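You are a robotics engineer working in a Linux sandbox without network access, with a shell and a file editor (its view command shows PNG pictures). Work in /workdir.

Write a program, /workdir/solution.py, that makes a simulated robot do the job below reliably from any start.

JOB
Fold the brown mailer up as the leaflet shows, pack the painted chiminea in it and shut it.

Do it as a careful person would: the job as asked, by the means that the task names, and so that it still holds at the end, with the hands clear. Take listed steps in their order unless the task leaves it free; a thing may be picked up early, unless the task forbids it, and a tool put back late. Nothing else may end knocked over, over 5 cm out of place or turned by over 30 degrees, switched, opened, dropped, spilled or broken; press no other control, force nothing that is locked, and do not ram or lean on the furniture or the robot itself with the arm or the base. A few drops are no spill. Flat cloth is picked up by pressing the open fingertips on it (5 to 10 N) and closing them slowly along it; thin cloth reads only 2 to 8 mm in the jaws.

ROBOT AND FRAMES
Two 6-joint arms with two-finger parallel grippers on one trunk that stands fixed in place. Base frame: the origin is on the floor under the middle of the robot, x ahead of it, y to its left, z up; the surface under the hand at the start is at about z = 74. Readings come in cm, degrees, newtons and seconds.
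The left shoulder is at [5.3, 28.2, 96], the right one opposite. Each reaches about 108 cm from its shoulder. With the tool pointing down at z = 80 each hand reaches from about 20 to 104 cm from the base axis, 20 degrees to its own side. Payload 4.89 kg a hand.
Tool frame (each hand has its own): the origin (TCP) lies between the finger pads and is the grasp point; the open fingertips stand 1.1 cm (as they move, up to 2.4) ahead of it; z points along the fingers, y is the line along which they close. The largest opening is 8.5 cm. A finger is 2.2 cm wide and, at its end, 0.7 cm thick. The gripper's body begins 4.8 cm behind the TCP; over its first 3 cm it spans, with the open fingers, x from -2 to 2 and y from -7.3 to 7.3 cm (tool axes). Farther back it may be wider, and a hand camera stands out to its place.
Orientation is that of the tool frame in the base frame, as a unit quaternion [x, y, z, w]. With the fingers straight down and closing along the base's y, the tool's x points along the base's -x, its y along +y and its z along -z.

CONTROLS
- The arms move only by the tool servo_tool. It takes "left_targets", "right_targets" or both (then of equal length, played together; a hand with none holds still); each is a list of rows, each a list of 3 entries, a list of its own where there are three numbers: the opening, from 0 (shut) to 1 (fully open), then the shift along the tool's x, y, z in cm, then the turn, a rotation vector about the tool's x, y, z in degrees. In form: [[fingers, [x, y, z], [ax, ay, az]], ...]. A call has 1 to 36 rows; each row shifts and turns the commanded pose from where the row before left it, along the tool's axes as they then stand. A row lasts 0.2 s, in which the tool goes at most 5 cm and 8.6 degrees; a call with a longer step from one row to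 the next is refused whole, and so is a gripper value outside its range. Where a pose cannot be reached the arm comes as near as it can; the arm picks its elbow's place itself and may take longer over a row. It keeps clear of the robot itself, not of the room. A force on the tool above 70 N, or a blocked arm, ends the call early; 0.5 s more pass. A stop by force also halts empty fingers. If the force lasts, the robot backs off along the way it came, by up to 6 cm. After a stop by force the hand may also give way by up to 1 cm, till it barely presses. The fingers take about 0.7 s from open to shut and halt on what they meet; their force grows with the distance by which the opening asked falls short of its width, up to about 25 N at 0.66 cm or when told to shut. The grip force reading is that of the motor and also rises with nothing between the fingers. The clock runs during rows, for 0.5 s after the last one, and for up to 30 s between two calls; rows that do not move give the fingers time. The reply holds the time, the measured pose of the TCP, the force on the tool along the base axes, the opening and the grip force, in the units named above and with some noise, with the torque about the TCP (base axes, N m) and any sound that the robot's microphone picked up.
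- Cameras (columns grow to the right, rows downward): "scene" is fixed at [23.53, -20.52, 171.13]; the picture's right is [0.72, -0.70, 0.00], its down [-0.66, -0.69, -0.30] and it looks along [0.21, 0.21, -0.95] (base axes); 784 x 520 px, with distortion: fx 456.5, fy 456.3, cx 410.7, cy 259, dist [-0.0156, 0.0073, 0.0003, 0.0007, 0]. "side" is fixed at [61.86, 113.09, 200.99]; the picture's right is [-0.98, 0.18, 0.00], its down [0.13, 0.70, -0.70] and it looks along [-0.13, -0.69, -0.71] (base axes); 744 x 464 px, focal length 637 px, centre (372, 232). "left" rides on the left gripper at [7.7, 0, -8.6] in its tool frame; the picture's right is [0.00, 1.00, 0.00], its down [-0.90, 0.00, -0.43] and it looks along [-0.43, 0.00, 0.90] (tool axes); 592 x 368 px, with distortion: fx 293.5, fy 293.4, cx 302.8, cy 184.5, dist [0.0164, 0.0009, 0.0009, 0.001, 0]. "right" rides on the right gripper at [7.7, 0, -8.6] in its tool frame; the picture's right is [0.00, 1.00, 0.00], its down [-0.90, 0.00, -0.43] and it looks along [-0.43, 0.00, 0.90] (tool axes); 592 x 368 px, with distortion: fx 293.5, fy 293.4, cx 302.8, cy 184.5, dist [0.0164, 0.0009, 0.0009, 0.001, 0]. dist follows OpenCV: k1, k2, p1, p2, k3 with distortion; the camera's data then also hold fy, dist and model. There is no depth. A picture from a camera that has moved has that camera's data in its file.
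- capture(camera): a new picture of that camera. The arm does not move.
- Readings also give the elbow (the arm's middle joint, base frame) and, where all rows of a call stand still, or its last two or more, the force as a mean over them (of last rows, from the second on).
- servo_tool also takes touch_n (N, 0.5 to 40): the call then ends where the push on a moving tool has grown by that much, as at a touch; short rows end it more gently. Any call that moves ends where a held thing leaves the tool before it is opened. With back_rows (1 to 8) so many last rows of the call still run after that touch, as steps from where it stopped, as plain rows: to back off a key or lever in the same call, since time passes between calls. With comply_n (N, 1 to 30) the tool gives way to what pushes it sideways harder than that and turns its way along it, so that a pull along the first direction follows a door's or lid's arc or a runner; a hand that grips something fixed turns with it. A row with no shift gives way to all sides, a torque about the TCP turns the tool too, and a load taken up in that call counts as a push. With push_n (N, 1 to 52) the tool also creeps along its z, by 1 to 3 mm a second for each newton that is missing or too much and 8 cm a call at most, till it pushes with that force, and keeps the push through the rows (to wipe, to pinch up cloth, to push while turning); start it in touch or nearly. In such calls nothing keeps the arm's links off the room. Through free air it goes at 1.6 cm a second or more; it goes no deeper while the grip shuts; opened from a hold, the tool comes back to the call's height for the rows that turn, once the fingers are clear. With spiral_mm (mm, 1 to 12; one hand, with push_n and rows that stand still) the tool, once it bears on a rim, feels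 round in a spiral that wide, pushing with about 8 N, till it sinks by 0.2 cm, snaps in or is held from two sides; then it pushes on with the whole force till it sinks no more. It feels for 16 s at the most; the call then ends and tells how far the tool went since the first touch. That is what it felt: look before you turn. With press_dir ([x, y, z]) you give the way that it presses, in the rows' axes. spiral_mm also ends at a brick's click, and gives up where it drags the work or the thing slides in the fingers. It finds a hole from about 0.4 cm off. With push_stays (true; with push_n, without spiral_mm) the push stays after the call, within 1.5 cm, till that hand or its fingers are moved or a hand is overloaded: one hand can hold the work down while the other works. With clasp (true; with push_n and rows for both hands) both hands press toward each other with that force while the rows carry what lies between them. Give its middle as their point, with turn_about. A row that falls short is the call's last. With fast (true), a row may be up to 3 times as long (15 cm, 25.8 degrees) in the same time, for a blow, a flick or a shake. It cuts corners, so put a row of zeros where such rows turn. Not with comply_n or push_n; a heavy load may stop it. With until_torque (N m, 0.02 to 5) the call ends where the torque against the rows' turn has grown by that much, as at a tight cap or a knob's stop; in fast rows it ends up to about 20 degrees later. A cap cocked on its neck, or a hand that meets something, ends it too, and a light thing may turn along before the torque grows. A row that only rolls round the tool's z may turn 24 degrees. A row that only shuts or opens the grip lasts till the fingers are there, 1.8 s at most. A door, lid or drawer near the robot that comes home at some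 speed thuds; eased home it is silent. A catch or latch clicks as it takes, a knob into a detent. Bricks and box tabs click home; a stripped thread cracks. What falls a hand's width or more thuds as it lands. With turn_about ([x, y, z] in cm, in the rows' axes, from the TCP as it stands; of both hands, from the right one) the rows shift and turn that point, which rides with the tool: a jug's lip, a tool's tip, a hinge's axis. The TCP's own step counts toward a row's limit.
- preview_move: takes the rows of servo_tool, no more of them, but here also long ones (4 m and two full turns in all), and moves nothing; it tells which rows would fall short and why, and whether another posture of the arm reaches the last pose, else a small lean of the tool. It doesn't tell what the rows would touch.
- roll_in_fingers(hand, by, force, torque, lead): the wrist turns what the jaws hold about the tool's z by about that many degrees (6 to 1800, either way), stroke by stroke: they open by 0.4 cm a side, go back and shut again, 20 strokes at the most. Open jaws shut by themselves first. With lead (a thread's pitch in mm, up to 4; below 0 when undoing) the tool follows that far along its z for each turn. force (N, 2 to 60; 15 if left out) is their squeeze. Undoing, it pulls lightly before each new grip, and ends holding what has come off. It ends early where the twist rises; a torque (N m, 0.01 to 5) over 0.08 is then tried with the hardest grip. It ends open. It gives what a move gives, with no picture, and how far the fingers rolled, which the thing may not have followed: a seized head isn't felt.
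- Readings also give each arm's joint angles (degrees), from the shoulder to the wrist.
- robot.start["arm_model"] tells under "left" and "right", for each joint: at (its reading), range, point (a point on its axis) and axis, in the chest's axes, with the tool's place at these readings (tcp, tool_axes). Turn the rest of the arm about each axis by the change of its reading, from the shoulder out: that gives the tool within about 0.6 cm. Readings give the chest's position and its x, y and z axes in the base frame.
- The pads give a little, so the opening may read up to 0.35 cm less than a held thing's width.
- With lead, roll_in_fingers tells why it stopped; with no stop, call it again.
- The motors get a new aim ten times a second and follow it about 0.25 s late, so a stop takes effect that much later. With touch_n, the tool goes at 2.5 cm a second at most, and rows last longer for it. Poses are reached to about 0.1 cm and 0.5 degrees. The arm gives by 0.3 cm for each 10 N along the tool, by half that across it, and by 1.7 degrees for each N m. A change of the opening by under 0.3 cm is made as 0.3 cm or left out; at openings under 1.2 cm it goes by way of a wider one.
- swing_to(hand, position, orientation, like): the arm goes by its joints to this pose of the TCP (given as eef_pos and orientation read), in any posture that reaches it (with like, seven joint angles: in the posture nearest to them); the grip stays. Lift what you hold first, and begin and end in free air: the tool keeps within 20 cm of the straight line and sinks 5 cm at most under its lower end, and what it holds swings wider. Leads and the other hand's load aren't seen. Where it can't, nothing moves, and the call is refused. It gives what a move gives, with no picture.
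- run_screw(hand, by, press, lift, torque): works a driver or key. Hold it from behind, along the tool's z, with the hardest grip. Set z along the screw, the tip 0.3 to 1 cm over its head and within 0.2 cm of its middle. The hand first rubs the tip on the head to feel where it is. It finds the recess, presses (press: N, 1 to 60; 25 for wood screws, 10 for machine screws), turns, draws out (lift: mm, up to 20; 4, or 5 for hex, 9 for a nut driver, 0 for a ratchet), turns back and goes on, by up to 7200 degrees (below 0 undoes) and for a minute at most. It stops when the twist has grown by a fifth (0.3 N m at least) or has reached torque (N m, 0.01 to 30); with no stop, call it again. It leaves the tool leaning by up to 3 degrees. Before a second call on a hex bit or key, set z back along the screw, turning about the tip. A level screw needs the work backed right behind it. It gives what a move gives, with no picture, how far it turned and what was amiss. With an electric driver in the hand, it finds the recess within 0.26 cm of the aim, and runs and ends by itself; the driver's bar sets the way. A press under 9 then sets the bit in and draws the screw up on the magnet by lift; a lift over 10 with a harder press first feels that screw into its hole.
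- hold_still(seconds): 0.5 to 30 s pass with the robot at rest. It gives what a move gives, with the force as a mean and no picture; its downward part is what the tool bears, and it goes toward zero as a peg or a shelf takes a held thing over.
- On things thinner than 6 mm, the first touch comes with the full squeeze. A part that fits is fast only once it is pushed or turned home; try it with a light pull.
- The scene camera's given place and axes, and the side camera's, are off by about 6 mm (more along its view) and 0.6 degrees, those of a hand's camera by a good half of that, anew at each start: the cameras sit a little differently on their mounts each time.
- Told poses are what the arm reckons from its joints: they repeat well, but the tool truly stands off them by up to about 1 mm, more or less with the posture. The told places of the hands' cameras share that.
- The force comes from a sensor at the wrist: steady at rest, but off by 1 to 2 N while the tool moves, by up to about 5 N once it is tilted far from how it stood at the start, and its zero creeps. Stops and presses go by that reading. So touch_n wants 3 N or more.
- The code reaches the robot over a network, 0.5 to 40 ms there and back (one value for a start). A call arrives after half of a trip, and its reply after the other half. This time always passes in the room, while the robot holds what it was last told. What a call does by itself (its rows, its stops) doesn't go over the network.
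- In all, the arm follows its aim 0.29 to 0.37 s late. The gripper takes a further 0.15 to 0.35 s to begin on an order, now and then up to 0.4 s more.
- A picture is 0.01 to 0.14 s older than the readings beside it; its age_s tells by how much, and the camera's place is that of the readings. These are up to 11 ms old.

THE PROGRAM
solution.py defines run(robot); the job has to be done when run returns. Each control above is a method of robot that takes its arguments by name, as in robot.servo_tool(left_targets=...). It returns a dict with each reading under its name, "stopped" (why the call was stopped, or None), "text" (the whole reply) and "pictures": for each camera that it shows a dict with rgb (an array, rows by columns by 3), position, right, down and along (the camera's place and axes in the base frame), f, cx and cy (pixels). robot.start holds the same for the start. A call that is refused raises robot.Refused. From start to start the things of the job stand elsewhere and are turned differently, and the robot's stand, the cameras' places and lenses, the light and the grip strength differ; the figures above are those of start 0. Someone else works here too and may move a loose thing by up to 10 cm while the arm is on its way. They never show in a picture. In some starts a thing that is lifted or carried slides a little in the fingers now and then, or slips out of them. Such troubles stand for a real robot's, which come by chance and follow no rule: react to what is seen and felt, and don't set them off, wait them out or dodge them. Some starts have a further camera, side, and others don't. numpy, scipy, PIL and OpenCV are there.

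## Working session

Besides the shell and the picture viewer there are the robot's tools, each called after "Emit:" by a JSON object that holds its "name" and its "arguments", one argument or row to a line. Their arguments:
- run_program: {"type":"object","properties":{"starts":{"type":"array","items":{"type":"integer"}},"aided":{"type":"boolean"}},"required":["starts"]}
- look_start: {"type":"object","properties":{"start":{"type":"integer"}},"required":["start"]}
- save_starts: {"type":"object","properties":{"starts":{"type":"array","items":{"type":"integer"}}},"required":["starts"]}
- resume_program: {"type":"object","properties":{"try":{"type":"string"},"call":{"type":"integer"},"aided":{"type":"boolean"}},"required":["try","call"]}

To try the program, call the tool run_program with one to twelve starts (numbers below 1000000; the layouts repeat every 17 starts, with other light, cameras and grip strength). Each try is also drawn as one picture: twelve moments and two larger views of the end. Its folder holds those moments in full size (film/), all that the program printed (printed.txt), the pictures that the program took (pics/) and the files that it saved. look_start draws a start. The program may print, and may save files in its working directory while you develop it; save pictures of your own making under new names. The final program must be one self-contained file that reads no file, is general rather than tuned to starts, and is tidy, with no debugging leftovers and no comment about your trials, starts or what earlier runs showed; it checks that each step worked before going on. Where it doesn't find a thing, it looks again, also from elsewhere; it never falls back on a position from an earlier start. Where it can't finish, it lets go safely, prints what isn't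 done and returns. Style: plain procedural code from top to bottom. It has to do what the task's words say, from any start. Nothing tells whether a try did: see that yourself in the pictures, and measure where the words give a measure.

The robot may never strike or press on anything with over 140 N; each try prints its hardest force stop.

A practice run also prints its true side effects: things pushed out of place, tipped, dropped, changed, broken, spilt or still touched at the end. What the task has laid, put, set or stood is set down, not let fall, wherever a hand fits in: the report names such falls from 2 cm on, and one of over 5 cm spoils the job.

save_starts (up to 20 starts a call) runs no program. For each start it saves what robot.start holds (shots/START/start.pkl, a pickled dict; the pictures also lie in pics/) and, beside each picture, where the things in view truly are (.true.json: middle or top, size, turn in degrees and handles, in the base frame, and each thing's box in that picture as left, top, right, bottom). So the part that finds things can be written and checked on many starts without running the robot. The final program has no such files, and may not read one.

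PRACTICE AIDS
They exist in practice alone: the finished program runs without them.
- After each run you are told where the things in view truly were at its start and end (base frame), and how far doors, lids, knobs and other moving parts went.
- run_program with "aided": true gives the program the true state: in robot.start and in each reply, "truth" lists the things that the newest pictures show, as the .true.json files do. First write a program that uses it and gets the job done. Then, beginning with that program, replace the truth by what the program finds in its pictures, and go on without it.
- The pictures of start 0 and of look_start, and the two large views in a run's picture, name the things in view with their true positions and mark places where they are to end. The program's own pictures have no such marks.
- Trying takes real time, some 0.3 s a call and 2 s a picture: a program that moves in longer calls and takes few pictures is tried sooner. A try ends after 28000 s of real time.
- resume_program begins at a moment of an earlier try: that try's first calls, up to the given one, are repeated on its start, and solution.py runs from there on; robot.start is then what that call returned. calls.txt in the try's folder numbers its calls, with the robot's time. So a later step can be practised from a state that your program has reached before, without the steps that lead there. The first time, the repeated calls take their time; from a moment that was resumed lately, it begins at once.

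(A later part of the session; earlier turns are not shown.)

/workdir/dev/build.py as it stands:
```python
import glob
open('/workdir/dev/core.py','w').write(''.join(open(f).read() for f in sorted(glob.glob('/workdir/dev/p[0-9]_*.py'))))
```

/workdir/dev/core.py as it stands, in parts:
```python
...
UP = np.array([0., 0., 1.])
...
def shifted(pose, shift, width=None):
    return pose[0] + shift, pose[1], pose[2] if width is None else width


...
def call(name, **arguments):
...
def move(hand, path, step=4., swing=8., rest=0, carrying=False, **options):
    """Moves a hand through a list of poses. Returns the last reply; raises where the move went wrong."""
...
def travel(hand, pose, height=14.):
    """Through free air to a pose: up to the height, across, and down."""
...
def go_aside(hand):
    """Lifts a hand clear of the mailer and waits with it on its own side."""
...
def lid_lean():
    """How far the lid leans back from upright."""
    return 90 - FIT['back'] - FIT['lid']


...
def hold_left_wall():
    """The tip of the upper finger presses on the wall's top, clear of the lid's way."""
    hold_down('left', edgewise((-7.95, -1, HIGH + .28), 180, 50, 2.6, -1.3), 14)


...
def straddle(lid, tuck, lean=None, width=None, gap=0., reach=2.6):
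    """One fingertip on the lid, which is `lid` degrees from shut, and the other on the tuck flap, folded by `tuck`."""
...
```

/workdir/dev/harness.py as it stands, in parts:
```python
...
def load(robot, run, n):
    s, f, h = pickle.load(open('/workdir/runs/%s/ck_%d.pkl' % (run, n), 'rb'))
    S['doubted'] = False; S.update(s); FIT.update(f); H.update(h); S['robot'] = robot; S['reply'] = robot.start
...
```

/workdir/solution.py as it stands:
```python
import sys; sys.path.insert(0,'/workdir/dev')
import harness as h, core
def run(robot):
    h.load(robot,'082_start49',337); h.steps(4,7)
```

```bash
cd /workdir && cat dev/p3_fold.py
```

```text
# ---------------------------------------------------------------- moving the chiminea

def see_chiminea():
    """A close look where the chiminea was last seen; failing that, a look over the table first."""
    for shift in (None, 0, 6, -4):
        if shift is not None:
            S['chiminea'] = find_chiminea(views_of_table(shift))
        for _ in range(2):
            if S['chiminea']:
                last = S['chiminea'][0]
                S['chiminea'] = find_chiminea([photograph(last, 36, 10)])
                if S['chiminea'] and np.linalg.norm(S['chiminea'][0] - last) < 4:
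                    return S['chiminea']
    raise RuntimeError('the chiminea is not found')


def pick_chiminea():
    """Grips the chiminea across the foot of its neck. Returns the way from its middle on the ground to the TCP,
    in tool axes. After a slip it may lean on the mailer: it is then seen less exactly, and gripped by feel."""
    middle, neck = see_chiminea()
    outside = max(abs(in_box(middle)[:2]) - (LONG, WIDE))
    ground, leaning = middle + UP * .28 * (outside < 0), outside < 4.5
    axes = tool(twist=(neck + 70) % 180 - 70)
    point = ground + toward(neck) * 1.6 + UP * 2.95
    if outside < 0:
        room = vec(7.5, 5, 9) - abs(axes[:, 1] @ box_axes()) * 3.6 - abs(axes[:, 0] @ box_axes()) * 1.1
        point = in_base(np.clip(in_box(point), -room, room))
    grasp = point, axes, 6.4 if leaning and outside > 0 else 5.1
    travel('right', shifted(grasp, UP * 7))
    if not leaning:
        seen = find_chiminea([snap('right')])
        if not seen or np.linalg.norm(seen[0] - middle) > 1 or cos(seen[1] - neck) < cos(12):
            raise RuntimeError('the chiminea no longer lies where it was seen')
    if feel_for('right', grasp, .5, 6) and not leaning:
        raise RuntimeError('the fingers met something over the chiminea')
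    if not 2 < set_grip('right', 0) < 5.8:
        raise RuntimeError('the chiminea is not in the fingers')
    S['picked at'] = S['right']
    return (S['right'][0] - ground) @ axes


def carry_chiminea(path, place):
    """Carries the chiminea along the path and lowers it to the place. It is let go only where it stands."""
    move('right', path + [shifted(place, UP * 1.2)], 3., rest=2, carrying=True)
    if grip_width('right') < 1.5:
        raise RuntimeError('the chiminea slipped out of the fingers')
    feel_for('right', shifted(place, -UP * .4), .15, 4)
    set_grip('right', grip_width('right') + .9)
    rise('right', 3)


def move_chiminea(carry):
    """Picks the chiminea up and hands it to the carrying step; if that fails, sets down what is still held."""
    offset = pick_chiminea()
    try:
        carry(offset)
    except RuntimeError:
        resync('right')
        if grip_width('right') > 1.5 and S['right'][2] == 0:
            travel('right', shifted(S['picked at'], UP * 3), 12)
            feel_for('right', shifted(S['picked at'], -UP * .4), .2, 4)
        raise


def is_out_of_the_way(points):
    """Which base points lie clear of the blank's way to the work place, and of the hands that fold it there."""
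    corners = [in_base((0, 4.1, 0)), vec(lid_station() + 4.1, WORK_Y, TABLE), vec(WORK_X + 4.1, WORK_Y, TABLE)]
    way = np.vstack([np.linspace(corners[i], corners[i + 1], 8) for i in (0, 1)])
    clear = np.linalg.norm(points[..., None, :] - way, axis=-1).min(axis=-1) > 26
    return clear & ((abs(points[..., 0] - WORK_X) > 8) | (points[..., 1] < WORK_Y - 42))


def carry_aside(offset):
    points, room = S['points'], S['room']
    score = np.minimum(room, 11) - .08 * np.linalg.norm(points - S['chiminea'][0], axis=-1)
    usable = (room > 5.5) & (points[..., 1] < WORK_Y) & (cv2.erode(np.uint8(is_out_of_the_way(points)), np.ones((5, 5))) > 0)
    if not usable.any():
        raise RuntimeError('there is no room to lay the chiminea aside')
    spot = points[usable][np.argmax(score[usable])]
    axes = S['right'][1]
    carry_chiminea([shifted(S['right'], UP * 1.2)], (spot + axes @ offset, axes, 0.))
    S['chiminea'] = spot, S['chiminea'][1]


def carry_into_mailer(offset):
    """Low over the table round to the mailer's side, over the wall and down onto the middle of its floor."""
    axes = box_axes() @ tool(twist=180)

    def holding(x, y, z):
        return in_base((x, y, z)) + axes @ offset, axes, 0.

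    x, y, _ = in_box(S['chiminea'][0])
    side = np.copysign(1, x)
    path = [shifted(S['right'], UP * 1.2)]
    if y > 3 and abs(x) < 23 and max(abs(x) - LONG, y - WIDE) > 0:
        path.append(shifted(path[0], box_axes() @ vec(23 * side - x, 0, 0)))
        x = 23 * side
    if abs(x) > 16:
        path += [holding(np.clip(x, -23, 23), min(y, -1.5), 1.2), holding(16 * side, -1.5, 1.2)]
    if max(abs(x) - LONG, abs(y) - WIDE) > 0:
        path += [shifted(path[-1], UP * 6.3), holding(0, -1.5, 7.5), holding(0, -.6, 2.5)]
    carry_chiminea(path, holding(0, -.6, .28))
    move('right', [shifted(S['right'], box_axes() @ vec(0, -1.2, 6))], 2.)
    S['chiminea'] = in_base((0, -.6, 0)), S['chiminea'][1]
    S['set down'] = True


def is_packed():
    """Whether the chiminea lies on the floor, clear of where the wings and the tuck flap come down."""
    middle, neck = see_chiminea()
    neck -= FIT['yaw']
    extent = 4 * abs(toward(neck)[:2]) + 2.3 * abs(toward(neck + 90)[:2])
    return all(abs(in_box(middle)[:2]) + extent < (6.8, 4.5))


# ---------------------------------------------------------------- raising the front wall, the back wall and the lid

def turn_up(hand, edge, azimuth, length, last, width=OPEN, lean=3):
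    """Raises a flat panel to the angle `last`. One finger's pad, pressed to the table and against the cut edge,
    draws the edge up by friction; the first stroke leaves a gap under it and the second folds it."""
    out = toward(azimuth)

    def pad(u, z):
        return edgewise(vec(*edge, 0) + out * u + UP * z, azimuth, lean, width, width / 2)

    travel(hand, pad(.9, 1.2))
    unloaded = force(hand)
    if not feel_for(hand, pad(.9, -.5), .15, 3):
        raise RuntimeError('the table is not felt beside the card')
    ground = fingertips(hand)[2] - width / 2 * sin(lean)
    strokes = 0
    for _ in range(6):
        u, push = .55, 0
        move(hand, [pad(.9, ground), pad(u, ground - .08)])
        for _ in range(9):
            u -= np.clip((7 - push) / 25, .08, .25)
            move(hand, [pad(u, ground - .08)], rest=3)
            push = (force(hand) - unloaded) @ out
            if push > 5.8:
                break
        top = 45 if strokes else 36
        angles = np.linspace(0, top, top // 5 + 1)[1:]
        radii = length - np.minimum(angles, 30) / 150
        move(hand, [pad(u - length + r * cos(a), ground + r * sin(a)) for r, a in zip(radii, angles)])
        strokes += np.linalg.norm(force(hand) - unloaded) > 2
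        if strokes == 2:
            move(hand, [pad(length * (cos(a) - 1) + .1, ground + .7 * length) for a in np.linspace(55, last, 6)], rest=2)
            return
        height = ground + length * sin(top)
        move(hand, [pad(u + .3, height), pad(u + 1.2, height), pad(.9, ground + .3)], rest=2)
    raise RuntimeError('the edge of the card did not come up')


def wall_point(x, end, angle, radius, out=.14):
    """A point on the outer face of the front wall (end -1) or the back wall (end 1), folded by the angle."""
    return vec(x, end * (WIDE + radius * cos(angle) + out * sin(angle)), .14 + radius * sin(angle) - out * cos(angle))


def pusher(point, azimuth, lean):
    """Shut fingers that push away from the azimuth, their leading corner at the point."""
    return edgewise(point, azimuth, lean, 0., -.55)


def overfold(hand, x, end):
    """Presses a wall nearly flat onto the floor and keeps it there, so that it springs back to upright."""
    for angle in range(150, 200, 6):
        move(hand, [pusher(wall_point(x, end, angle, 4.5), 90 * end, 18)], rest=2)
        push = np.linalg.norm(force(hand))
        if push > 42 or (push > 12 and fingertips(hand)[2] < 1.73):
            break
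    call('hold_still', seconds=10)


def front_side():
    """The side of the hand that best reaches the front wall."""
    return -1 if cos(FIT['yaw']) < -.42 else 1


def fold_front_wall():
    side = front_side()
    hand, holder, x = HAND[side], HAND[-side], 3 * side
    go_aside(hand)
    hold_down(holder, edgewise((-1.5 * side, .7, .28), 90, 50), 26)
    if FIT['front'] < 25:
        turn_up(hand, (x, -WIDE - HIGH), -90, HIGH, 75)
        move(hand, [edgewise((x, -10.2, z), -90, 3, OPEN, OPEN / 2) for z in (4, 7)])
    travel(hand, pusher((x, -10.4, 7), -90, 5), 7)
    arc = [pusher(wall_point(x, -1, angle, 4.5), -90, 18) for angle in range(90, 141, 10)]
    move(hand, [pusher((x, y, z), -90, lean) for y, z, lean in ((-10.4, 1.2, 5), (-9.4, 1.6, 5), (-7.6, 2.9, 10))] + arc)
    overfold(hand, x, -1)
    move(hand, arc[::-1] + [pusher((x, -6.5, 4.2), -90, 12), pusher((x, -6.5, 7), -90, 3)])
    go_aside(hand)
    go_aside(holder)


def lid_station():
    """How far out the mailer may lie while its lid is still flat, with room for a hand behind it."""
    return min(WORK_X, S['back edge'] - 27.5)


def slide_mailer(x):
    """Takes the mailer by its front wall, slides it to the work place at this x and turns it square."""
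    side = front_side()
    hand = HAND[side]
    go_aside(HAND[-side])
    grasp = edgewise((2.6 * side, -WIDE, 1.6), -90, 0, 3.4)
    travel(hand, shifted(grasp, UP * 5.4))
    confirm_place(hand)
    if feel_for(hand, grasp, .5, 6) or not .12 < set_grip(hand, 0) < .6:
        raise RuntimeError('the front wall is not in the fingers')
    position, axes, _ = S[hand]
    pivot, goal = in_base((0, 4.1, 0)), vec(x, WORK_Y, TABLE) + toward(WORK_YAW + 90) * 4.1
    total = (WORK_YAW - FIT['yaw'] + 180) % 360 - 180
    turns = [turn(UP * angle) for angle in np.linspace(0, total, int(abs(total) / 7) + 2)]
    try:
        move(hand, [(goal + each @ (position - pivot), each @ axes, 0.) for each in turns], 2.5, 7., 2, carrying=True)
    finally:
        turned = S[hand][1] @ axes.T
        FIT['x'], FIT['y'], _ = S[hand][0] + turned @ (in_base((0, 0, 0)) - position)
        FIT['yaw'] = (FIT['yaw'] + np.degrees(np.arctan2(turned[1, 0], turned[0, 0])) + 180) % 360 - 180
    set_grip(hand, 3.4, 3)
    rise(hand, 9)


def lies_at(x):
    return np.hypot(FIT['x'] - x, FIT['y'] - WORK_Y) < 1 and abs(FIT['yaw'] - WORK_YAW) < 3


def fold_back_wall():
    """The tuck flap, turned up, is the handle by which the lid and the back wall are drawn over."""
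    x = -2

    def handle(angle, width=0.):
        crease = wall_point(x, 1, angle, np.interp(angle, (0, 20), (15.06, 14.85)), 0)
        return edgewise(crease + UP * 1.8, 90, 0, width)

    start = max(FIT['back'] + FIT['lid'] * DEEP / (HIGH + DEEP), 0)
    if start < 10:
        hold_down('right', edgewise((1.5, 12.3, .28), 0, 45), 26)
        if FIT['tuck'] < 25:
            turn_up('left', (x, 24.6), 90, 4.41, 90)
        else:
            travel('left', edgewise((x, 25.5, 1.2), 90, 0, OPEN, OPEN / 2))
        closing = [edgewise((x, 20.79 - w / 2, 1.9), 90, 0, w) for w in (8.5, 8.5, 7.2, 6, 4.7, 3.4, 2.1)]
        move('left', closing + [edgewise((x, 20.19, 1.9), 90, 0, 2.1)], rest=2)
        set_grip('left', 0)
        rise('right', 8)
    hold_down('right', at((12.7, -2, .28), tool(20, -90, 90)), 26, look=start >= 10)
    if 10 <= start < 60:
        travel('left', shifted(handle(start, 6), UP * 5), 22)
        move('left', [handle(start, 6)], 1.)
        set_grip('left', 0)
    if start < 60:
        if not .12 < grip_width('left') < .6:
            raise RuntimeError('the tuck flap is not in the fingers')
        move('left', [handle(angle) for angle in np.arange(125, start + 2, -5)[::-1]], carrying=True)
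        call('hold_still', seconds=8)
        move('left', [handle(angle) for angle in range(115, 74, -10)] + [handle(75, 4.2)] * 4)
        move('left', [edgewise((x, 9, 21), 90, 0, 4.2), edgewise((x, 18, 21), 90)], rest=2)
    else:
        travel('left', edgewise((x, 18, 21), 90), 22)
    x = 3
    leans = {60: 40, 75: 40, 90: 38, 100: 33, 110: 27, 120: 22, 130: 18, 140: 18}
    arc = [pusher(wall_point(x, 1, angle, 4.5), 90, lean) for angle, lean in leans.items()]
    move('left', [pusher((x, 18, 16), 90, 20), pusher((x, 13, 7), 90, 35)] + arc)
    overfold('left', x, 1)
    away = [pusher((x, y, z), 90, lean) for y, z, lean in ((12, 6, 35), (19, 12, 15), (19, 22, 3))]
    move('left', arc[:1:-1] + away, 2.5)
    go_aside('left')
    resync('right')
    move('right', [shifted(S['right'], box_axes() @ vec(3, -3, 14))], rest=2)


# ---------------------------------------------------------------- ears and side walls

def hold_floor(side):
    """The other hand presses on the floor, leaning away from the side that is worked on."""
    go_aside(HAND[side])
    azimuth = 90 + 90 * side
    hold_down(HAND[-side], at((-1.5 * side, -1.3, .28), tool(25, azimuth, azimuth + 180)), 20)


def sweep(side, end, crease, radius, z, lean, veer):
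    """Poses of shut fingers that swing a flap inward about its upright crease at the given corner."""
    poses = []
    for angle in np.linspace(0, 168, 13):
        gap = 1.1 * abs(cos(angle)) + .45 * sin(angle) + .05
        x, y = crease + radius * cos(angle) + gap * sin(angle), WIDE - radius * sin(angle) + gap * cos(angle)
        azimuth = 90 - 90 * side - side * np.interp(angle, (110, 168), (0, veer))
        poses.append(edgewise((side * x, end * y, z), azimuth, lean))
    return poses


def fold_ear(side, end):
    hand, azimuth = HAND[side], 90 - 90 * side
    hold_floor(side)
    travel(hand, edgewise((side * 17, end * 11.5, 4.5), azimuth, 48), 12)
    behind = [edgewise((side * x, end * y, z), azimuth, 48) for x, y, z in ((15, 11.5, 2.5), (10.9, 11.5, 1), (10.9, 7.5, 1))]
    move(hand, behind + sweep(side, end, 7.97, 3.6, 1., 48, 12 if end > 0 else 0), rest=2)
    call('hold_still', seconds=2)
    move(hand, [shifted(S[hand], box_axes() @ vec(side * x, -end * y, z)) for x, y, z in ((0, 1.2, 2), (2, 2, 7.5))], rest=2)
    go_aside(hand)
    go_aside(HAND[-side])


def roll_side_wall(side):
    """Raises the side flap, and rolls its top and inner wall over the ears, down into the box."""
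    hand, azimuth = HAND[side], 90 - 90 * side

    def inner(x, z, width, lean):
        return edgewise((side * x, 0, z), azimuth, lean, width, -width / 2)

    def outer(radius, angle, width, lean):
        x, z = LONG + radius * cos(angle) + .2 * sin(angle), .14 + radius * sin(angle) - .2 * cos(angle)
        return edgewise((side * x, 0, z), azimuth, lean, width, width / 2)

    if FIT[hand + ' top'] + FIT[hand + ' inner'] > 80:
        # A flap that has been rolled before stands like a hook: its outer wall is pushed upright first.
        travel(hand, outer(11, 30, 6.5, 50))
        arc = ((3.8, 28, 6.5, 50), (3.8, 50, 6, 45), (3.8, 70, 5.2, 28), (4.1, 80, 4.8, 18), (4.4, 88, 4.8, 10))
        move(hand, [outer(*each) for each in arc], 1., 5.)
        path = []
    else:
        if height_of(hand + ' inner') < 2.8:
            turn_up(hand, (19.35 * side, 0), azimuth, 5.5, 80, 6.4, 4)
            move(hand, [edgewise((side * x, 0, z), azimuth, 4, 6.4, 3.2) for x, z in ((20, 4), (26, 7))], rest=2)
        else:
            travel(hand, inner(23, 9, 0, 10))
        move(hand, [inner(23, 4, 0, 30), inner(21.5, .7, 0, 42)], rest=2)
        under = ((9.4, 6, 42, 0), (8.6, 12, 42, 0), (8.3, 22, 40, 0), (8.2, 32, 35, 0), (8.2, 42, 30, 1),
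                 (8.2, 52, 25, 2), (8.2, 62, 20, 3), (8.2, 72, 15, 4), (8.2, 84, 10, 4.8))
        move(hand, [inner(LONG + radius * cos(angle) + .55 * cos(lean), .14 + radius * sin(angle) - .55 * sin(lean), width, lean)
                    for radius, angle, lean, width in under], 1.)
        path = [inner(x, z, 4.8, 10) for x, z in ((7.5, 8.4), (6, 8.1), (4.9, 7.2), (4.3, 6.3), (4, 5.45))]
    for angle in np.linspace(10, 66, 10):
        x, z = 7.65 - 3.65 * cos(angle) - .14 * sin(angle), 5.24 - 3.65 * sin(angle) + .14 * cos(angle)
        path.append(inner(x, z, np.interp(angle, (10, 40), (8.75, 8.6)) - x, np.interp(angle, (20, 60), (10, 0))))
    move(hand, path, 2.)


def astride(side, y, z, lean, width):
    """Fingers astride a side wall, the outer one against it, the hand leaning toward the front."""
    return at((side * (8.55 - max(width, 1.1) / 2), y, z), tool(lean, -90, 90), width)


def press_side_wall(side):
    """Squeezes the inner wall upright; then the palm presses on the top. Tells whether the tab clicked home."""
    hand, S['clicked'] = HAND[side], False

    def go(*places, step=4., rest=2):
        move(hand, [astride(side, *place) for place in places], step, 5., rest)

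    go((0, 2.1, 0, 2.6), (0, 1.5, 0, 2.6), step=1., rest=1)
    for width in (2.25, 1.9, 1.4, .55):
        go((0, 1.5, 0, width), rest=4)
    if not .7 < grip_width(hand) < 2:
        raise RuntimeError('the inner wall does not come down between the fingers')
    go((0, 1.5, 0, 1.8), (0, 1.5, 0, 2.6), (0, 2.1, 0, 2.6), rest=3)
    go((1.7, 2.7, 25, 2.6), (3.4, 3.1, 50, 2.6), step=1., rest=0)
    go((3.4, 2.9, 50, 2.2), (3.4, 2.6, 50, 1.8))
    go((3.4, 1.95, 50, 1.8), step=.5)
    go((3.4, 1.95, 50, 1.3), (3.4, 1.95, 50, .55), rest=5)
    for z in np.arange(1.2, -1.3, -.3):
        go((3.4, z, 50, .55))
        if S['clicked'] or force(hand)[2] > 52:
            break
    go((3.4, .6, 50, 1.3), rest=4)
    move(hand, [astride(side, 3.4, 2.6, 50, 1.3), shifted(astride(side, 3.4, 2.6, 50, 1.5), 0, 2.5)], rest=2)
    return S['clicked']


def fold_side_wall(side):
    """A wall that stayed in by itself and gives no click when pressed again is locked already."""
    hand = HAND[side]
    hold_floor(side)
    stayed_in = FIT[hand + ' outer'] > 80 and FIT[hand + ' top'] + FIT[hand + ' inner'] > 160
    if stayed_in:
        travel(hand, astride(side, 0, 7, 0, 2.6))
    else:
        roll_side_wall(side)
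    for _ in range(3):
        try:
            home = press_side_wall(side) or stayed_in
        except RuntimeError as error:
            print('While pressing the %s wall home: %s' % (hand, error))
            home = False
            resync(HAND[-side])
            keep_pressing(HAND[-side], 20)
        if home:
            break
    else:
        raise RuntimeError('the tab does not click into its slot')
    locked = {**rolled_in(hand), 'front': 89, 'back': 89}
    S['locked'] |= set(locked)
    FIT.update(locked)
    move(hand, [shifted(astride(side, 1, 8, 30, 1.5), 0, 2.5)], rest=2)
    go_aside(hand)
    go_aside(HAND[-side])


def rolled_in(hand, outer=89, top=91, inner=88):
    return {hand + ' outer': outer, hand + ' top': top, hand + ' inner': inner}


# ---------------------------------------------------------------- the lid

def lid_lean():
    """How far the lid leans back from upright."""
    return 90 - FIT['back'] - FIT['lid']


def lid_grip(side, lean, along, width, tuck=0., beyond=0.):
    """Fingers from above astride the lid that leans back by `lean`, their tips `along` it from its crease
    and `beyond` that along the tuck flap, which is folded by `tuck`."""
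    def upward(angle):
        return vec(0, sin(angle), cos(angle))

    point = vec(2.5 * side, WIDE, HIGH + .14) + upward(lean) * along + upward(lean - tuck) * beyond
    return at(point, tool(lean - tuck, 90, 90 + 90 * side), width)


def take_lid(side, along):
    """Pinches the tuck flap from above, the fingertips this far from the lid's crease."""
    hand, lean = HAND[side], lid_lean()
    travel(hand, lid_grip(side, lean - 4, 17, 5), 24)
    confirm_place(hand)
    move(hand, [lid_grip(side, lean, 14, 5), lid_grip(side, lean, along, 4)], 2.5, rest=1)
    if not .12 < set_grip(hand, 0) < .7:
        raise RuntimeError('the lid is not in the fingers')


def fold_wing(side):
    """The other hand holds the lid upright while this one swings the wing in."""
    hand, holder, azimuth, lean = HAND[side], HAND[-side], 90 - 90 * side, lid_lean()

    def finger(x, y, z):
        return edgewise((side * x, y, z), azimuth, 65)

    go_aside(hand)
    take_lid(-side, 8.2)
    move(holder, [lid_grip(-side, angle, 8.2, 0) for angle in np.linspace(lean, 0, 5)[1:]], rest=2, carrying=True)
    travel(hand, finger(18, 5, 14.2), 18)
    move(hand, [finger(15, 7.5, 12.2), finger(10.5, 7.3, 11.2)] + sweep(side, 1, 7.2, 3.3, 11.2, 65, 10), 2., rest=2)
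    call('hold_still', seconds=2)
    move(hand, [finger(4.5, 1, 11.2), finger(5, -1.5, 11.2), finger(14, -2, 14.2)], 2., rest=2)
    go_aside(hand)
    move(holder, [lid_grip(-side, angle, 8.2, 0) for angle in np.linspace(0, .8 * lean, 5)[1:]], rest=1)
    set_grip(holder, 3)
    move(holder, [lid_grip(-side, .8 * lean, 17, 3)], 2.5, rest=1)
    rise(holder, 3)


def hold_left_wall():
    """The tip of the upper finger presses on the wall's top, clear of the lid's way."""
    hold_down('left', edgewise((-7.95, -1, HIGH + .28), 180, 50, 2.6, -1.3), 14)


def fold_tuck_flap():
    def on_tuck(lean, tuck, width=0., beyond=1.7):
        return lid_grip(1, lean, DEEP, width, tuck, beyond)

    go_aside('right')
    hold_left_wall()
    take_lid(1, DEEP + 1.7)
    lean = lid_lean()
    move('right', [on_tuck(np.interp(tuck, (0, 60), (lean, 25)), tuck) for tuck in np.linspace(0, 105, 15)[1:]], swing=6., rest=4)
    back = [on_tuck(15, tuck) for tuck in np.linspace(105, 55, 7)[1:]]
    move('right', back + [on_tuck(15, 55, 3)] * 4 + [on_tuck(15, 55, 3, 7)], swing=6., rest=2)
    move('right', [shifted(S['right'], box_axes() @ vec(0, -2, 7))], rest=2)
    go_aside('left')


def straddle(lid, tuck, lean=None, width=None, gap=0., reach=2.6):
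    """One fingertip on the lid, which is `lid` degrees from shut, and the other on the tuck flap, folded by `tuck`."""
    def forward(angle):
        return vec(0, -cos(angle), sin(angle))

    def outward(angle):
        return vec(0, sin(angle), cos(angle))

    crease = vec(0, WIDE, HIGH + .14) + forward(lid) * DEEP
    rear = crease - forward(lid) * 3.5 + outward(lid) * (.14 + gap)
    span = crease + forward(lid - tuck) * reach + outward(lid - tuck) * .14 - rear
    lean = np.degrees(np.arctan2(span[2], -span[1])) if lean is None else lean
    width = np.linalg.norm(span) if width is None else width
    return at(rear + forward(lean) * width / 2, tool(lean, 90, 180), width)


def bring_lid_down():
    """The rear finger brings the lid down while the front one curls the tuck flap in behind the front wall."""
    hold_left_wall()
    first = max(90 + lid_lean(), 100)
    leaning = ((first, 10, 2), (first, 10, .6), (95, 12, 0), (85, 16, 0), (75, 22, 0), (65, 28, 0), (54, 34, 0))
    path = [straddle(lid, 55, lean, 8.2, gap) for lid, lean, gap in leaning]
    travel('right', shifted(path[0], UP * 11))
    move('right', path, 2.5, rest=1)
    move('right', [straddle(54, 55, 34, 5.8)], rest=4)
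    curl = ((52, 55), (48, 66), (44, 78), (40, 90), (36, 100), (33, 110), (30, 118), (26, 118), (22, 118), (19, 115))
    for lid, tuck in curl:
        move('right', [straddle(lid, tuck)], 1., 4., 2)
    move('right', [straddle(19, 90, -25, 5.5)], 1., 4., 3)
    go_aside('left')


def shut_lid():
    go_aside('right')
    if FIT['lid'] < 62:
        bring_lid_down()
    else:
        travel('right', straddle(35, 90, -15, 6.5))
    for lid, lean in ((15, -15), (10, -8), (5, -3), (0, 0), (-3, 0)):
        move('right', [straddle(lid, 90, lean, 6.5)], 1., 4., 3)
        if lid > 0 and force('right')[2] > 12:
            raise RuntimeError('the lid does not go down freely')
    call('hold_still', seconds=15)
    move('right', [shifted(S['right'], UP * 8)], 1., rest=2)


# ---------------------------------------------------------------- the job

def until_done(what, done, step, *arguments, station=None, outcomes=None):
    """Does a step, with the mailer at its station, and looks at the result; again if need be, until it is done."""
    for _ in range(5):
        if done():
            return
        if station:
            until_done('slide the mailer into place', lambda: lies_at(station), slide_mailer, station, outcomes=[])
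        try:
            step(*arguments)
            S['doubted'] = False
        except RuntimeError as error:
            print('While trying to %s: %s' % (what, error))
            free_hands()
        if outcomes is not None:
            inspect(outcomes)
    if not done():
        raise RuntimeError('could not ' + what)


def clear_the_way():
    S['chiminea'] = find_chiminea(survey())
    until_done('lay the chiminea aside', lambda: is_out_of_the_way(see_chiminea()[0]), move_chiminea, carry_aside)
    inspect([])


def raise_walls():
    until_done('fold the front wall', lambda: FIT['front'] > 85, fold_front_wall,
               outcomes=[{'front': 95, 'left front ear': -45, 'right front ear': -45}])
    until_done('fold the back wall', lambda: FIT['back'] > 85, fold_back_wall, station=lid_station(),
               outcomes=[{'back': 95, 'lid': -20, 'tuck': 5, 'left back ear': -45, 'right back ear': -45},
                         {'back': 0, 'tuck': 50}, {'back': 35, 'lid': -5, 'tuck': 40}])


def fold_ears():
    for end, wall, station in ((1, 'back', min(WORK_X, S['back edge'] - 19)), (-1, 'front', WORK_X)):
        for side, hand in HAND.items():
            name = '%s %s ear' % (hand, wall)
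            until_done('fold the ' + name, lambda: FIT[name] > 60, fold_ear, side, end, station=station, outcomes=[{name: 92}])


def fold_side_walls():
    for side, hand in HAND.items():
        until_done('lock the %s wall' % hand, lambda: hand + ' inner' in S['locked'], fold_side_wall, side,
                   station=WORK_X, outcomes=[rolled_in(hand), rolled_in(hand, 50, 50, 68)])


def pack_chiminea():
    until_done('pack the chiminea', lambda: S.pop('set down', False) and is_packed(), move_chiminea, carry_into_mailer, outcomes=[])


def fold_lid_flaps():
    for side, hand in HAND.items():
        until_done('fold the %s wing' % hand, lambda: FIT[hand + ' wing'] > 70, fold_wing, side,
                   outcomes=[{'lid': -15, hand + ' wing': 93}])
    until_done('fold the tuck flap', lambda: FIT['tuck'] > 35, fold_tuck_flap, outcomes=[{'lid': -15, 'tuck': 54}])


def shut_mailer():
    until_done('shut the lid', lambda: FIT['lid'] > 84, shut_lid,
               outcomes=[{'lid': 90, 'tuck': 88}, {'lid': 72, 'tuck': 102}, {'lid': 45, 'tuck': 60}])


STEPS = (('find the mailer and make room for it', clear_the_way),
         ('raise the front and back walls', raise_walls),
         ('fold the ears in', fold_ears),
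         ('roll the side walls in', fold_side_walls),
         ('pack the chiminea', pack_chiminea),
         ('fold the wings and the tuck flap', fold_lid_flaps),
         ('shut the lid', shut_mailer))


def begin(robot):
    S.clear()
    S.update(robot=robot, reply=robot.start, locked=set(), doubted=False)
    FIT.update(dict.fromkeys([*PANELS, *MOUNT], 0.), x=WORK_X, y=WORK_Y, yaw=WORK_YAW)
    for hand in HAND.values():
        resync(hand)


def run(robot):
    begin(robot)
    for number, (_, step) in enumerate(STEPS):
        try:
            step()
        except (RuntimeError, robot.Refused) as error:
            print('Stopped: %s. Not done: %s.' % (error, '; '.join(what for what, _ in STEPS[number:])))
            break
    else:
        print('The mailer is folded, packed and shut.')
    free_hands()
```

```bash
cd /workdir; cat dev/full.sh dev/res.sh; ls dev
```

```text
#!/bin/bash
cd /workdir; python dev/build.py
cat > solution.py <<EOT
import sys; sys.path.insert(0,'/workdir/dev')
import harness as h
def run(robot):
    h.note(robot.start); h.begin(robot); h.steps(0,${1:-99})
EOT
#!/bin/bash
# res.sh RUN N FIRST [LAST] -> solution.py that resumes from a checkpoint
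cd /workdir; python dev/build.py
R=$(basename runs/$1*)
cat > solution.py <<EOT
import sys; sys.path.insert(0,'/workdir/dev')
import harness as h
def run(robot):
    h.load(robot,'$R',$2); h.steps($3,${4:-99})
EOT
__pycache__
boxm.py
build.py
cftest.py
core.py
full.sh
harness.py
layouts.py
lg.py
lg2.py
lib.py
mont.py
off.py
p1_base.py
p2_see.py
p3_fold.py
reinspect.py
res.sh
sides.py
sides2.py
stages.py
sumr.py
vis.py
```

```bash
cd /workdir && cat dev/harness.py 2>/dev/null | head -150; cat solution.py; ls runs/083_start49 runs/083_start49/film
```

```text
import sys, os, pickle, re, time, numpy as np
sys.path.insert(0, '/workdir/dev')
import core
from core import *
np.set_printoptions(precision=2, suppress=True, linewidth=200)
H = {'n': 0, 'truth': {}, 'fmax': 0}
NAMES = {'front': 'front wall', 'back': 'back wall', 'lid': 'lid', 'tuck': 'tuck flap'}
for h in ('left', 'right'):
    NAMES.update({h + ' front ear': h + ' front ear', h + ' back ear': h + ' back ear', h + ' wing': h + ' lid wing', h + ' outer': h + ' outer wall', h + ' top': h + ' wall top', h + ' inner': h + ' inner wall'})
def short(n): return ''.join(w[0] for w in n.split()).title() if ' ' in n else n[0].upper()
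def log(*a): open('dev.txt', 'a').write(' '.join(map(str, a)) + '\n')
def note(r):
    for t in r.get('truth', []) or []:
        old = H['truth'].get(t['name']); t = dict(t); t['n'] = H['n']; H['truth'][t['name']] = t
        if old and 'size' in t and 'centre' in t:
            d = np.linalg.norm(np.subtract(t['centre'], old['centre']))
            if d > 1: log('   moved', H['n'], t['name'], old['centre'], '->', t['centre'], t.get('yaw'), t.get('tilt'))
_call = core.call
def call(name, **k):
    H['n'] += 1
    r = _call(name, **k); note(r)
    f = sys._getframe(1); st = []
    while f and len(st) < 4: st.append('%s:%d' % (f.f_code.co_name, f.f_lineno)); f = f.f_back
    ex = [l for l in r['text'].split('\n') if l.strip() and not l.startswith(('time_s', 'left_', 'right_', 'chest', 'truth')) and 'joints allow' not in l and 'stops so far' not in l and 'as much as was asked' not in l]
    if ex and name != 'capture': log('   #%d' % H['n'], st[1:3], *ex)
    hs = [h for h in ('left', 'right') if h + '_targets' in k]
    line = '#%d t=%.0f %s %s' % (H['n'], r.get('time_s', 0), name, ' '.join(st[1:]))
    if name != 'capture':
        for h in ('left', 'right'):
            line += ' |%s%s %s F%s w%.2f' % ('*' if h in hs else '', h[0], fingertips(h), force(h).round(1), grip_width(h))
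        H['fmax'] = max(H['fmax'], *[np.linalg.norm(force(h)) for h in ('left', 'right')])
    T = H['truth']
    line += ' | ' + ' '.join('%s=%.0f' % (short(n), T['brown mailer ' + m]['now']) for n, m in NAMES.items() if 'brown mailer ' + m in T and abs(T['brown mailer ' + m]['now']) > 1.5 and T['brown mailer ' + m]['n'] == H['n'])
    m = T.get('brown mailer')
    if m and m['n'] == H['n']: line += ' box %s %s t%s' % (in_box(vec(*m['centre']))[:2].round(1), round(m['yaw'] - FIT['yaw']), m['tilt'])
    open('log.txt', 'a').write(line + ' ' + str(r.get('stopped') or '')[:50] + '\n')
    return r
core.call = call
def true_pose():
    T = H['truth']; m = T.get('brown mailer')
    if not m: return None
    P, Q = [(0, 0)], [m['centre'][:2]]
    for n in ('left outer', 'right outer', 'left inner', 'right inner', 'left top', 'right top', 'lid', 'tuck'):
        t = T.get('brown mailer ' + NAMES[n])
        if t and t['n'] >= m['n'] - 2 and abs(t['pivot'][2] - 74.14) < .12:
            P.append(PANELS[n][1]); Q.append(t['pivot'][:2])
    P, Q = np.array(P, float), np.array(Q, float); yaw = m['yaw']
    if len(P) > 3:
        p, q = P - P.mean(0), Q - Q.mean(0); yaw = np.degrees(np.arctan2((p[:, 0] * q[:, 1] - p[:, 1] * q[:, 0]).sum(), (p * q).sum()))
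    return vec(*(Q - P @ turn(UP * yaw)[:2, :2].T).mean(0), TABLE), yaw
_refine = core.refine
def refine(v, s):
    q = _refine(v, s); H.setdefault('shares', {})[FIT['x']] = q; return q
core.refine = refine
def report(tag):
    T = H['truth']; tp = true_pose()
    e = 'err %s %.1f' % (in_box(tp[0])[:2], tp[1] - FIT['yaw']) if tp else ''
    fo = ' '.join('%s=%.0f/%s' % (short(n), FIT[n], '%.0f' % T['brown mailer ' + m]['now'] if 'brown mailer ' + m in T else '?') for n, m in NAMES.items() if FIT[n] and not ('ear' in n and n.split()[0] + ' inner' in S['locked']) and (not T or 'brown mailer ' + m not in T or abs(T['brown mailer ' + m]['now'] - FIT[n]) > 2.5 or n in ('front', 'back', 'lid') or n in H.get('exp', ())))
    log(H['n'], 't=%.0f' % S['reply']['time_s'], tag, '(%.1f %.1f %.1f) sh%.2f' % (FIT['x'], FIT['y'], FIT['yaw'], H['shares'].get(FIT['x'], -1)), e, fo, 'Fmax %.0f' % H['fmax']); H['fmax'] = 0; H['shares'] = {}
def save():
    pickle.dump(({k: v for k, v in S.items() if k != 'robot'}, FIT, H), open('ck_%d.pkl' % H['n'], 'wb'))
def load(robot, run, n):
    s, f, h = pickle.load(open('/workdir/runs/%s/ck_%d.pkl' % (run, n), 'rb'))
    S['doubted'] = False; S.update(s); FIT.update(f); H.update(h); S['robot'] = robot; S['reply'] = robot.start
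_inspect = core.inspect
def inspect(e):
    H['exp'] = [k for o in e for k in o]; pickle.dump((dict(FIT), e, set(S['locked'])), open('pre_%d.pkl' % H['n'], 'wb'))
    try: _inspect(e)
    finally: report(sys._getframe(1).f_locals.get('what', 'inspect')); save()
core.inspect = inspect
_survey = core.survey
def survey():
    v = _survey(); report('survey'); log('   mount', vec(*[FIT[k] for k in MOUNT]), 'back edge', S['back edge'])
    cv2.imwrite('room.png', np.uint8(np.clip(S['room'] * 20, 0, 200) + 50 * is_out_of_the_way(S['points']))); return v
core.survey = survey
_see = core.see_chiminea
def see_chiminea():
    m, neck = _see(); t = H['truth'].get('painted chiminea')
    log('   chim', H['n'], m[:2], round(neck), *(('err', (vec(*t['centre']) - m)[:2], round((t['yaw'] + 90 - neck + 180) % 360 - 180), 'tilt', t['tilt']) if t else ()))
    return m, neck
core.see_chiminea = see_chiminea
_find = core.find_chiminea
def find_chiminea(v):
    r = _find(v); t = H['truth'].get('painted chiminea')
    if sys._getframe(1).f_code.co_name == 'pick_chiminea': log('   hover', H['n'], *(((vec(*t['centre']) - r[0])[:2], round((t['yaw'] + 90 - r[1] + 180) % 360 - 180)) if r and t else (r,)))
    return r
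core.find_chiminea = find_chiminea
_confirm = core.confirm_place
def confirm_place(hand):
    if True:
        before, corners = dict(FIT), panel_corners(FIT)[0]; v = snap(hand); share = _refine([v], {})
        shift = np.linalg.norm(panel_corners(FIT)[0] - corners, axis=1).max(); looked = match_edges(v, 3)[2]; FIT.update(before)
        f = sys._getframe(1); pickle.dump((before, hand), open('cf_%d.pkl' % H['n'], 'wb'))
        log('   confirm', H['n'], hand, f.f_back.f_code.co_name, 'share %.2f shift %.2f looked %d' % (share, shift, looked))
    _snap = core.snap; core.snap = lambda h: v
    try: _confirm(hand)
    finally: core.snap = _snap
core.confirm_place = confirm_place
def dprint(*a): log('>>', H['n'], *a); print(*a)
core.print = dprint
def steps(first=0, last=99):
    try:
        for what, step in STEPS[first:last]: step()
        core.free_hands()
    except RuntimeError as e:
        dprint('FAILED', e)
def inject_slips(caller, shares, width=3.):
    """The next carrying moves made by `caller` end after these shares of their path, with the fingers opened."""
    _move, shares = core.move, list(shares)
    def move(hand, path, *a, **k):
        if shares and k.get('carrying') and sys._getframe(1).f_code.co_name == caller:
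            poses = subdivide(S[hand], path, 3., 8.); w = S[hand][2]
            _move(hand, poses[:max(int(len(poses) * shares.pop(0)), 1)])
            _move(hand, [shifted(S[hand], 0, width)], rest=6); _move(hand, [shifted(S[hand], UP * 3)], rest=2); _move(hand, [shifted(S[hand], 0, w)], rest=5); resync(hand)
            raise RuntimeError('injected slip')
        return _move(hand, path, *a, **k)
    core.move = move
import sys; sys.path.insert(0,'/workdir/dev')
import harness as h, core
def run(robot):
    h.load(robot,'082_start49',337); h.steps(4,7)
runs/083_start49:
calls.txt
cf_370.pkl
cf_389.pkl
cf_408.pkl
cf_413.pkl
cf_426.pkl
ck_351.pkl
ck_365.pkl
ck_387.pkl
ck_405.pkl
ck_423.pkl
ck_460.pkl
dev.txt
film
film.png
log.txt
pics
pre_347.pkl
pre_361.pkl
pre_382.pkl
pre_401.pkl
pre_419.pkl
pre_454.pkl
printed.txt
solution.py

runs/083_start49/film:
00_733s.png
01_775s.png
02_775s.png
03_817s.png
04_861s.png
05_907s.png
06_907s.png
07_958s.png
08_1009s.png
09_1064s.png
10_1064s.png
11_1092s.png
```

```bash
cd /workdir && cat > solution.py <<'EOT'
import sys; sys.path.insert(0,'/workdir/dev')
import harness as h, core
from core import *
def run(robot):
    h.load(robot,'083_start49',423)
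    go_aside('right')
    hold_left_wall()
    first = max(90 + lid_lean(), 100)
    leaning = ((first, 10, 2), (first, 10, .6), (95, 12, 0), (85, 16, 0), (75, 22, 0), (65, 28, 0), (54, 34, 0))
    path = [straddle(lid, 55, lean, 8.2, gap) for lid, lean, gap in leaning]
    travel('right', shifted(path[0], UP * 11))
    move('right', path, 2.5, rest=1)
    for c in ('left', 'right', 'scene'): core.call('capture', camera=c)
    core.call('hold_still', seconds=1)
    for w in (7.6, 7, 6.4, 5.8):
        move('right', [straddle(54, 55, 34, w)], rest=4)
        for c in ('left', 'right'): core.call('capture', camera=c)
EOT
```

```text
(no output)
```

Emit:
{"name": "resume_program", "arguments": {
  "try": "083_start49",
  "call": 423,
  "aided": true
}}

```text
start 49: the program ran to its end; ended at 1020 s after 24 calls; force stops 0; side effects: order box lid is still touched; order box flap is still touched; order box left roll is still touched; picture: runs/084_start49/film.png
truly, at the start (base frame, cm): brown mailer middle [41.5, 6.8, 74.1], turned -158.0 degrees; painted chiminea middle [54.7, -22.8, 75.3], turned -36.0 degrees; brown mailer inside top [41.7, 6.4, 74.3], turned -158.0 degrees; brown mailer left inner wall middle [56.9, 12.9, 74.1], turned to -0.0 degrees (shut 90.0, open 0.0); brown mailer left front ear middle [48.2, 17.6, 74.1], turned to -0.0 degrees (shut 90.0, open 0.0); brown mailer left wall top middle [54.3, 11.9, 74.1], turned to -0.0 degrees (shut 90.0, open 0.0); brown mailer left outer wall middle [51.6, 10.8, 74.1], turned to -0.0 degrees (shut 90.0, open 0.0); drive roller middle [53.1, -54.5, 76.2], turned 179.0 degrees; mailer leaflet middle [77.1, 0.3, 87.3], turned -91.0 degrees; brown mailer left back ear middle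 [53.8, 3.6, 74.1], turned to 0.0 degrees (shut 90.0, open 0.0); roller rest middle [49.5, -53.5, 74.6], turned -90.0 degrees; brown mailer front wall middle [38.7, 13.9, 74.1], turned to 0.0 degrees (shut 90.0, open 0.0); brown mailer tuck flap middle [49.9, -14.0, 74.1], turned to -0.0 degrees (shut 90.0, open 0.0); brown mailer left lid wing middle [55.6, -4.1, 74.1], turned to 0.0 degrees (shut 90.0, open 0.0)
truly, at the end (base frame, cm): brown mailer middle [48.5, 9.7, 74.1], turned -86.0 degrees; painted chiminea middle [47.5, 9.7, 75.6], turned 3.0 degrees; brown mailer inside top [48.9, 9.7, 74.3], turned -86.0 degrees; brown mailer tuck flap middle [46.0, 9.6, 87.8], turned to 55.7 degrees (shut 90.0, open 0.0); brown mailer left wall top middle [48.0, 17.7, 79.2], turned to 91.8 degrees (shut 90.0, open 0.0); brown mailer left outer wall middle [48.0, 18.1, 76.7], turned to 89.4 degrees (shut 90.0, open 0.0); brown mailer left inner wall middle [48.0, 17.3, 76.8], turned to 87.4 degrees (shut 90.0, open 0.0); brown mailer lid middle [50.9, 9.9, 83.5], turned to 30.5 degrees (shut 90.0, open 0.0); brown mailer left lid wing middle [48.8, 16.8, 82.6], turned to 93.5 degrees (shut 90.0, open 0.0); brown mailer right lid wing middle [49.7, 2.7, 82.6], turned to 92.3 degrees (shut 90.0, open 0.0); brown mailer right wall top middle [49.0, 1.7, 79.3], turned to 90.4 degrees (shut 90.0, open 0.0); brown mailer back wall middle [53.6, 10.0, 76.7], turned to 91.5 degrees (shut 90.0, open 0.0); brown mailer front wall middle [43.3, 9.4, 76.7], turned to 89.6 degrees (shut 90.0, open 0.0); brown mailer right inner wall middle [49.0, 2.1, 76.8], turned to 88.8 degrees (shut 90.0, open 0.0); brown mailer right outer wall middle [49.0, 1.4, 76.7], turned to 89.4 degrees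 (shut 90.0, open 0.0); brown mailer right back ear middle [51.9, 1.9, 76.5], turned to 89.4 degrees (shut 90.0, open 0.0)
truly, parts that move: brown mailer left inner wall turns from 90 (shut) to 0 (open) degrees: -0 at the start, -0 to 87.4 on the way, 87.4 at the end; brown mailer left front ear turns from 90 (shut) to 0 (open) degrees: -0 at the start, -0 to 89.4 on the way, 89.4 at the end; brown mailer left wall top turns from 90 (shut) to 0 (open) degrees: -0 at the start, -0 to 92 on the way, 91.8 at the end; brown mailer left outer wall turns from 90 (shut) to 0 (open) degrees: -0 at the start, -0 to 89.5 on the way, 89.4 at the end; brown mailer left back ear turns from 90 (shut) to 0 (open) degrees: 0 at the start, 0 to 0 on the way, 0 at the end; brown mailer front wall turns from 90 (shut) to 0 (open) degrees: 0 at the start, 0 to 89.6 on the way, 89.6 at the end; brown mailer tuck flap turns from 90 (shut) to 0 (open) degrees: -0 at the start, -0.2 to 103.3 on the way, 55.7 at the end; brown mailer left lid wing turns from 90 (shut) to 0 (open) degrees: 0 at the start, 0 to 165.7 on the way, 93.5 at the end
```

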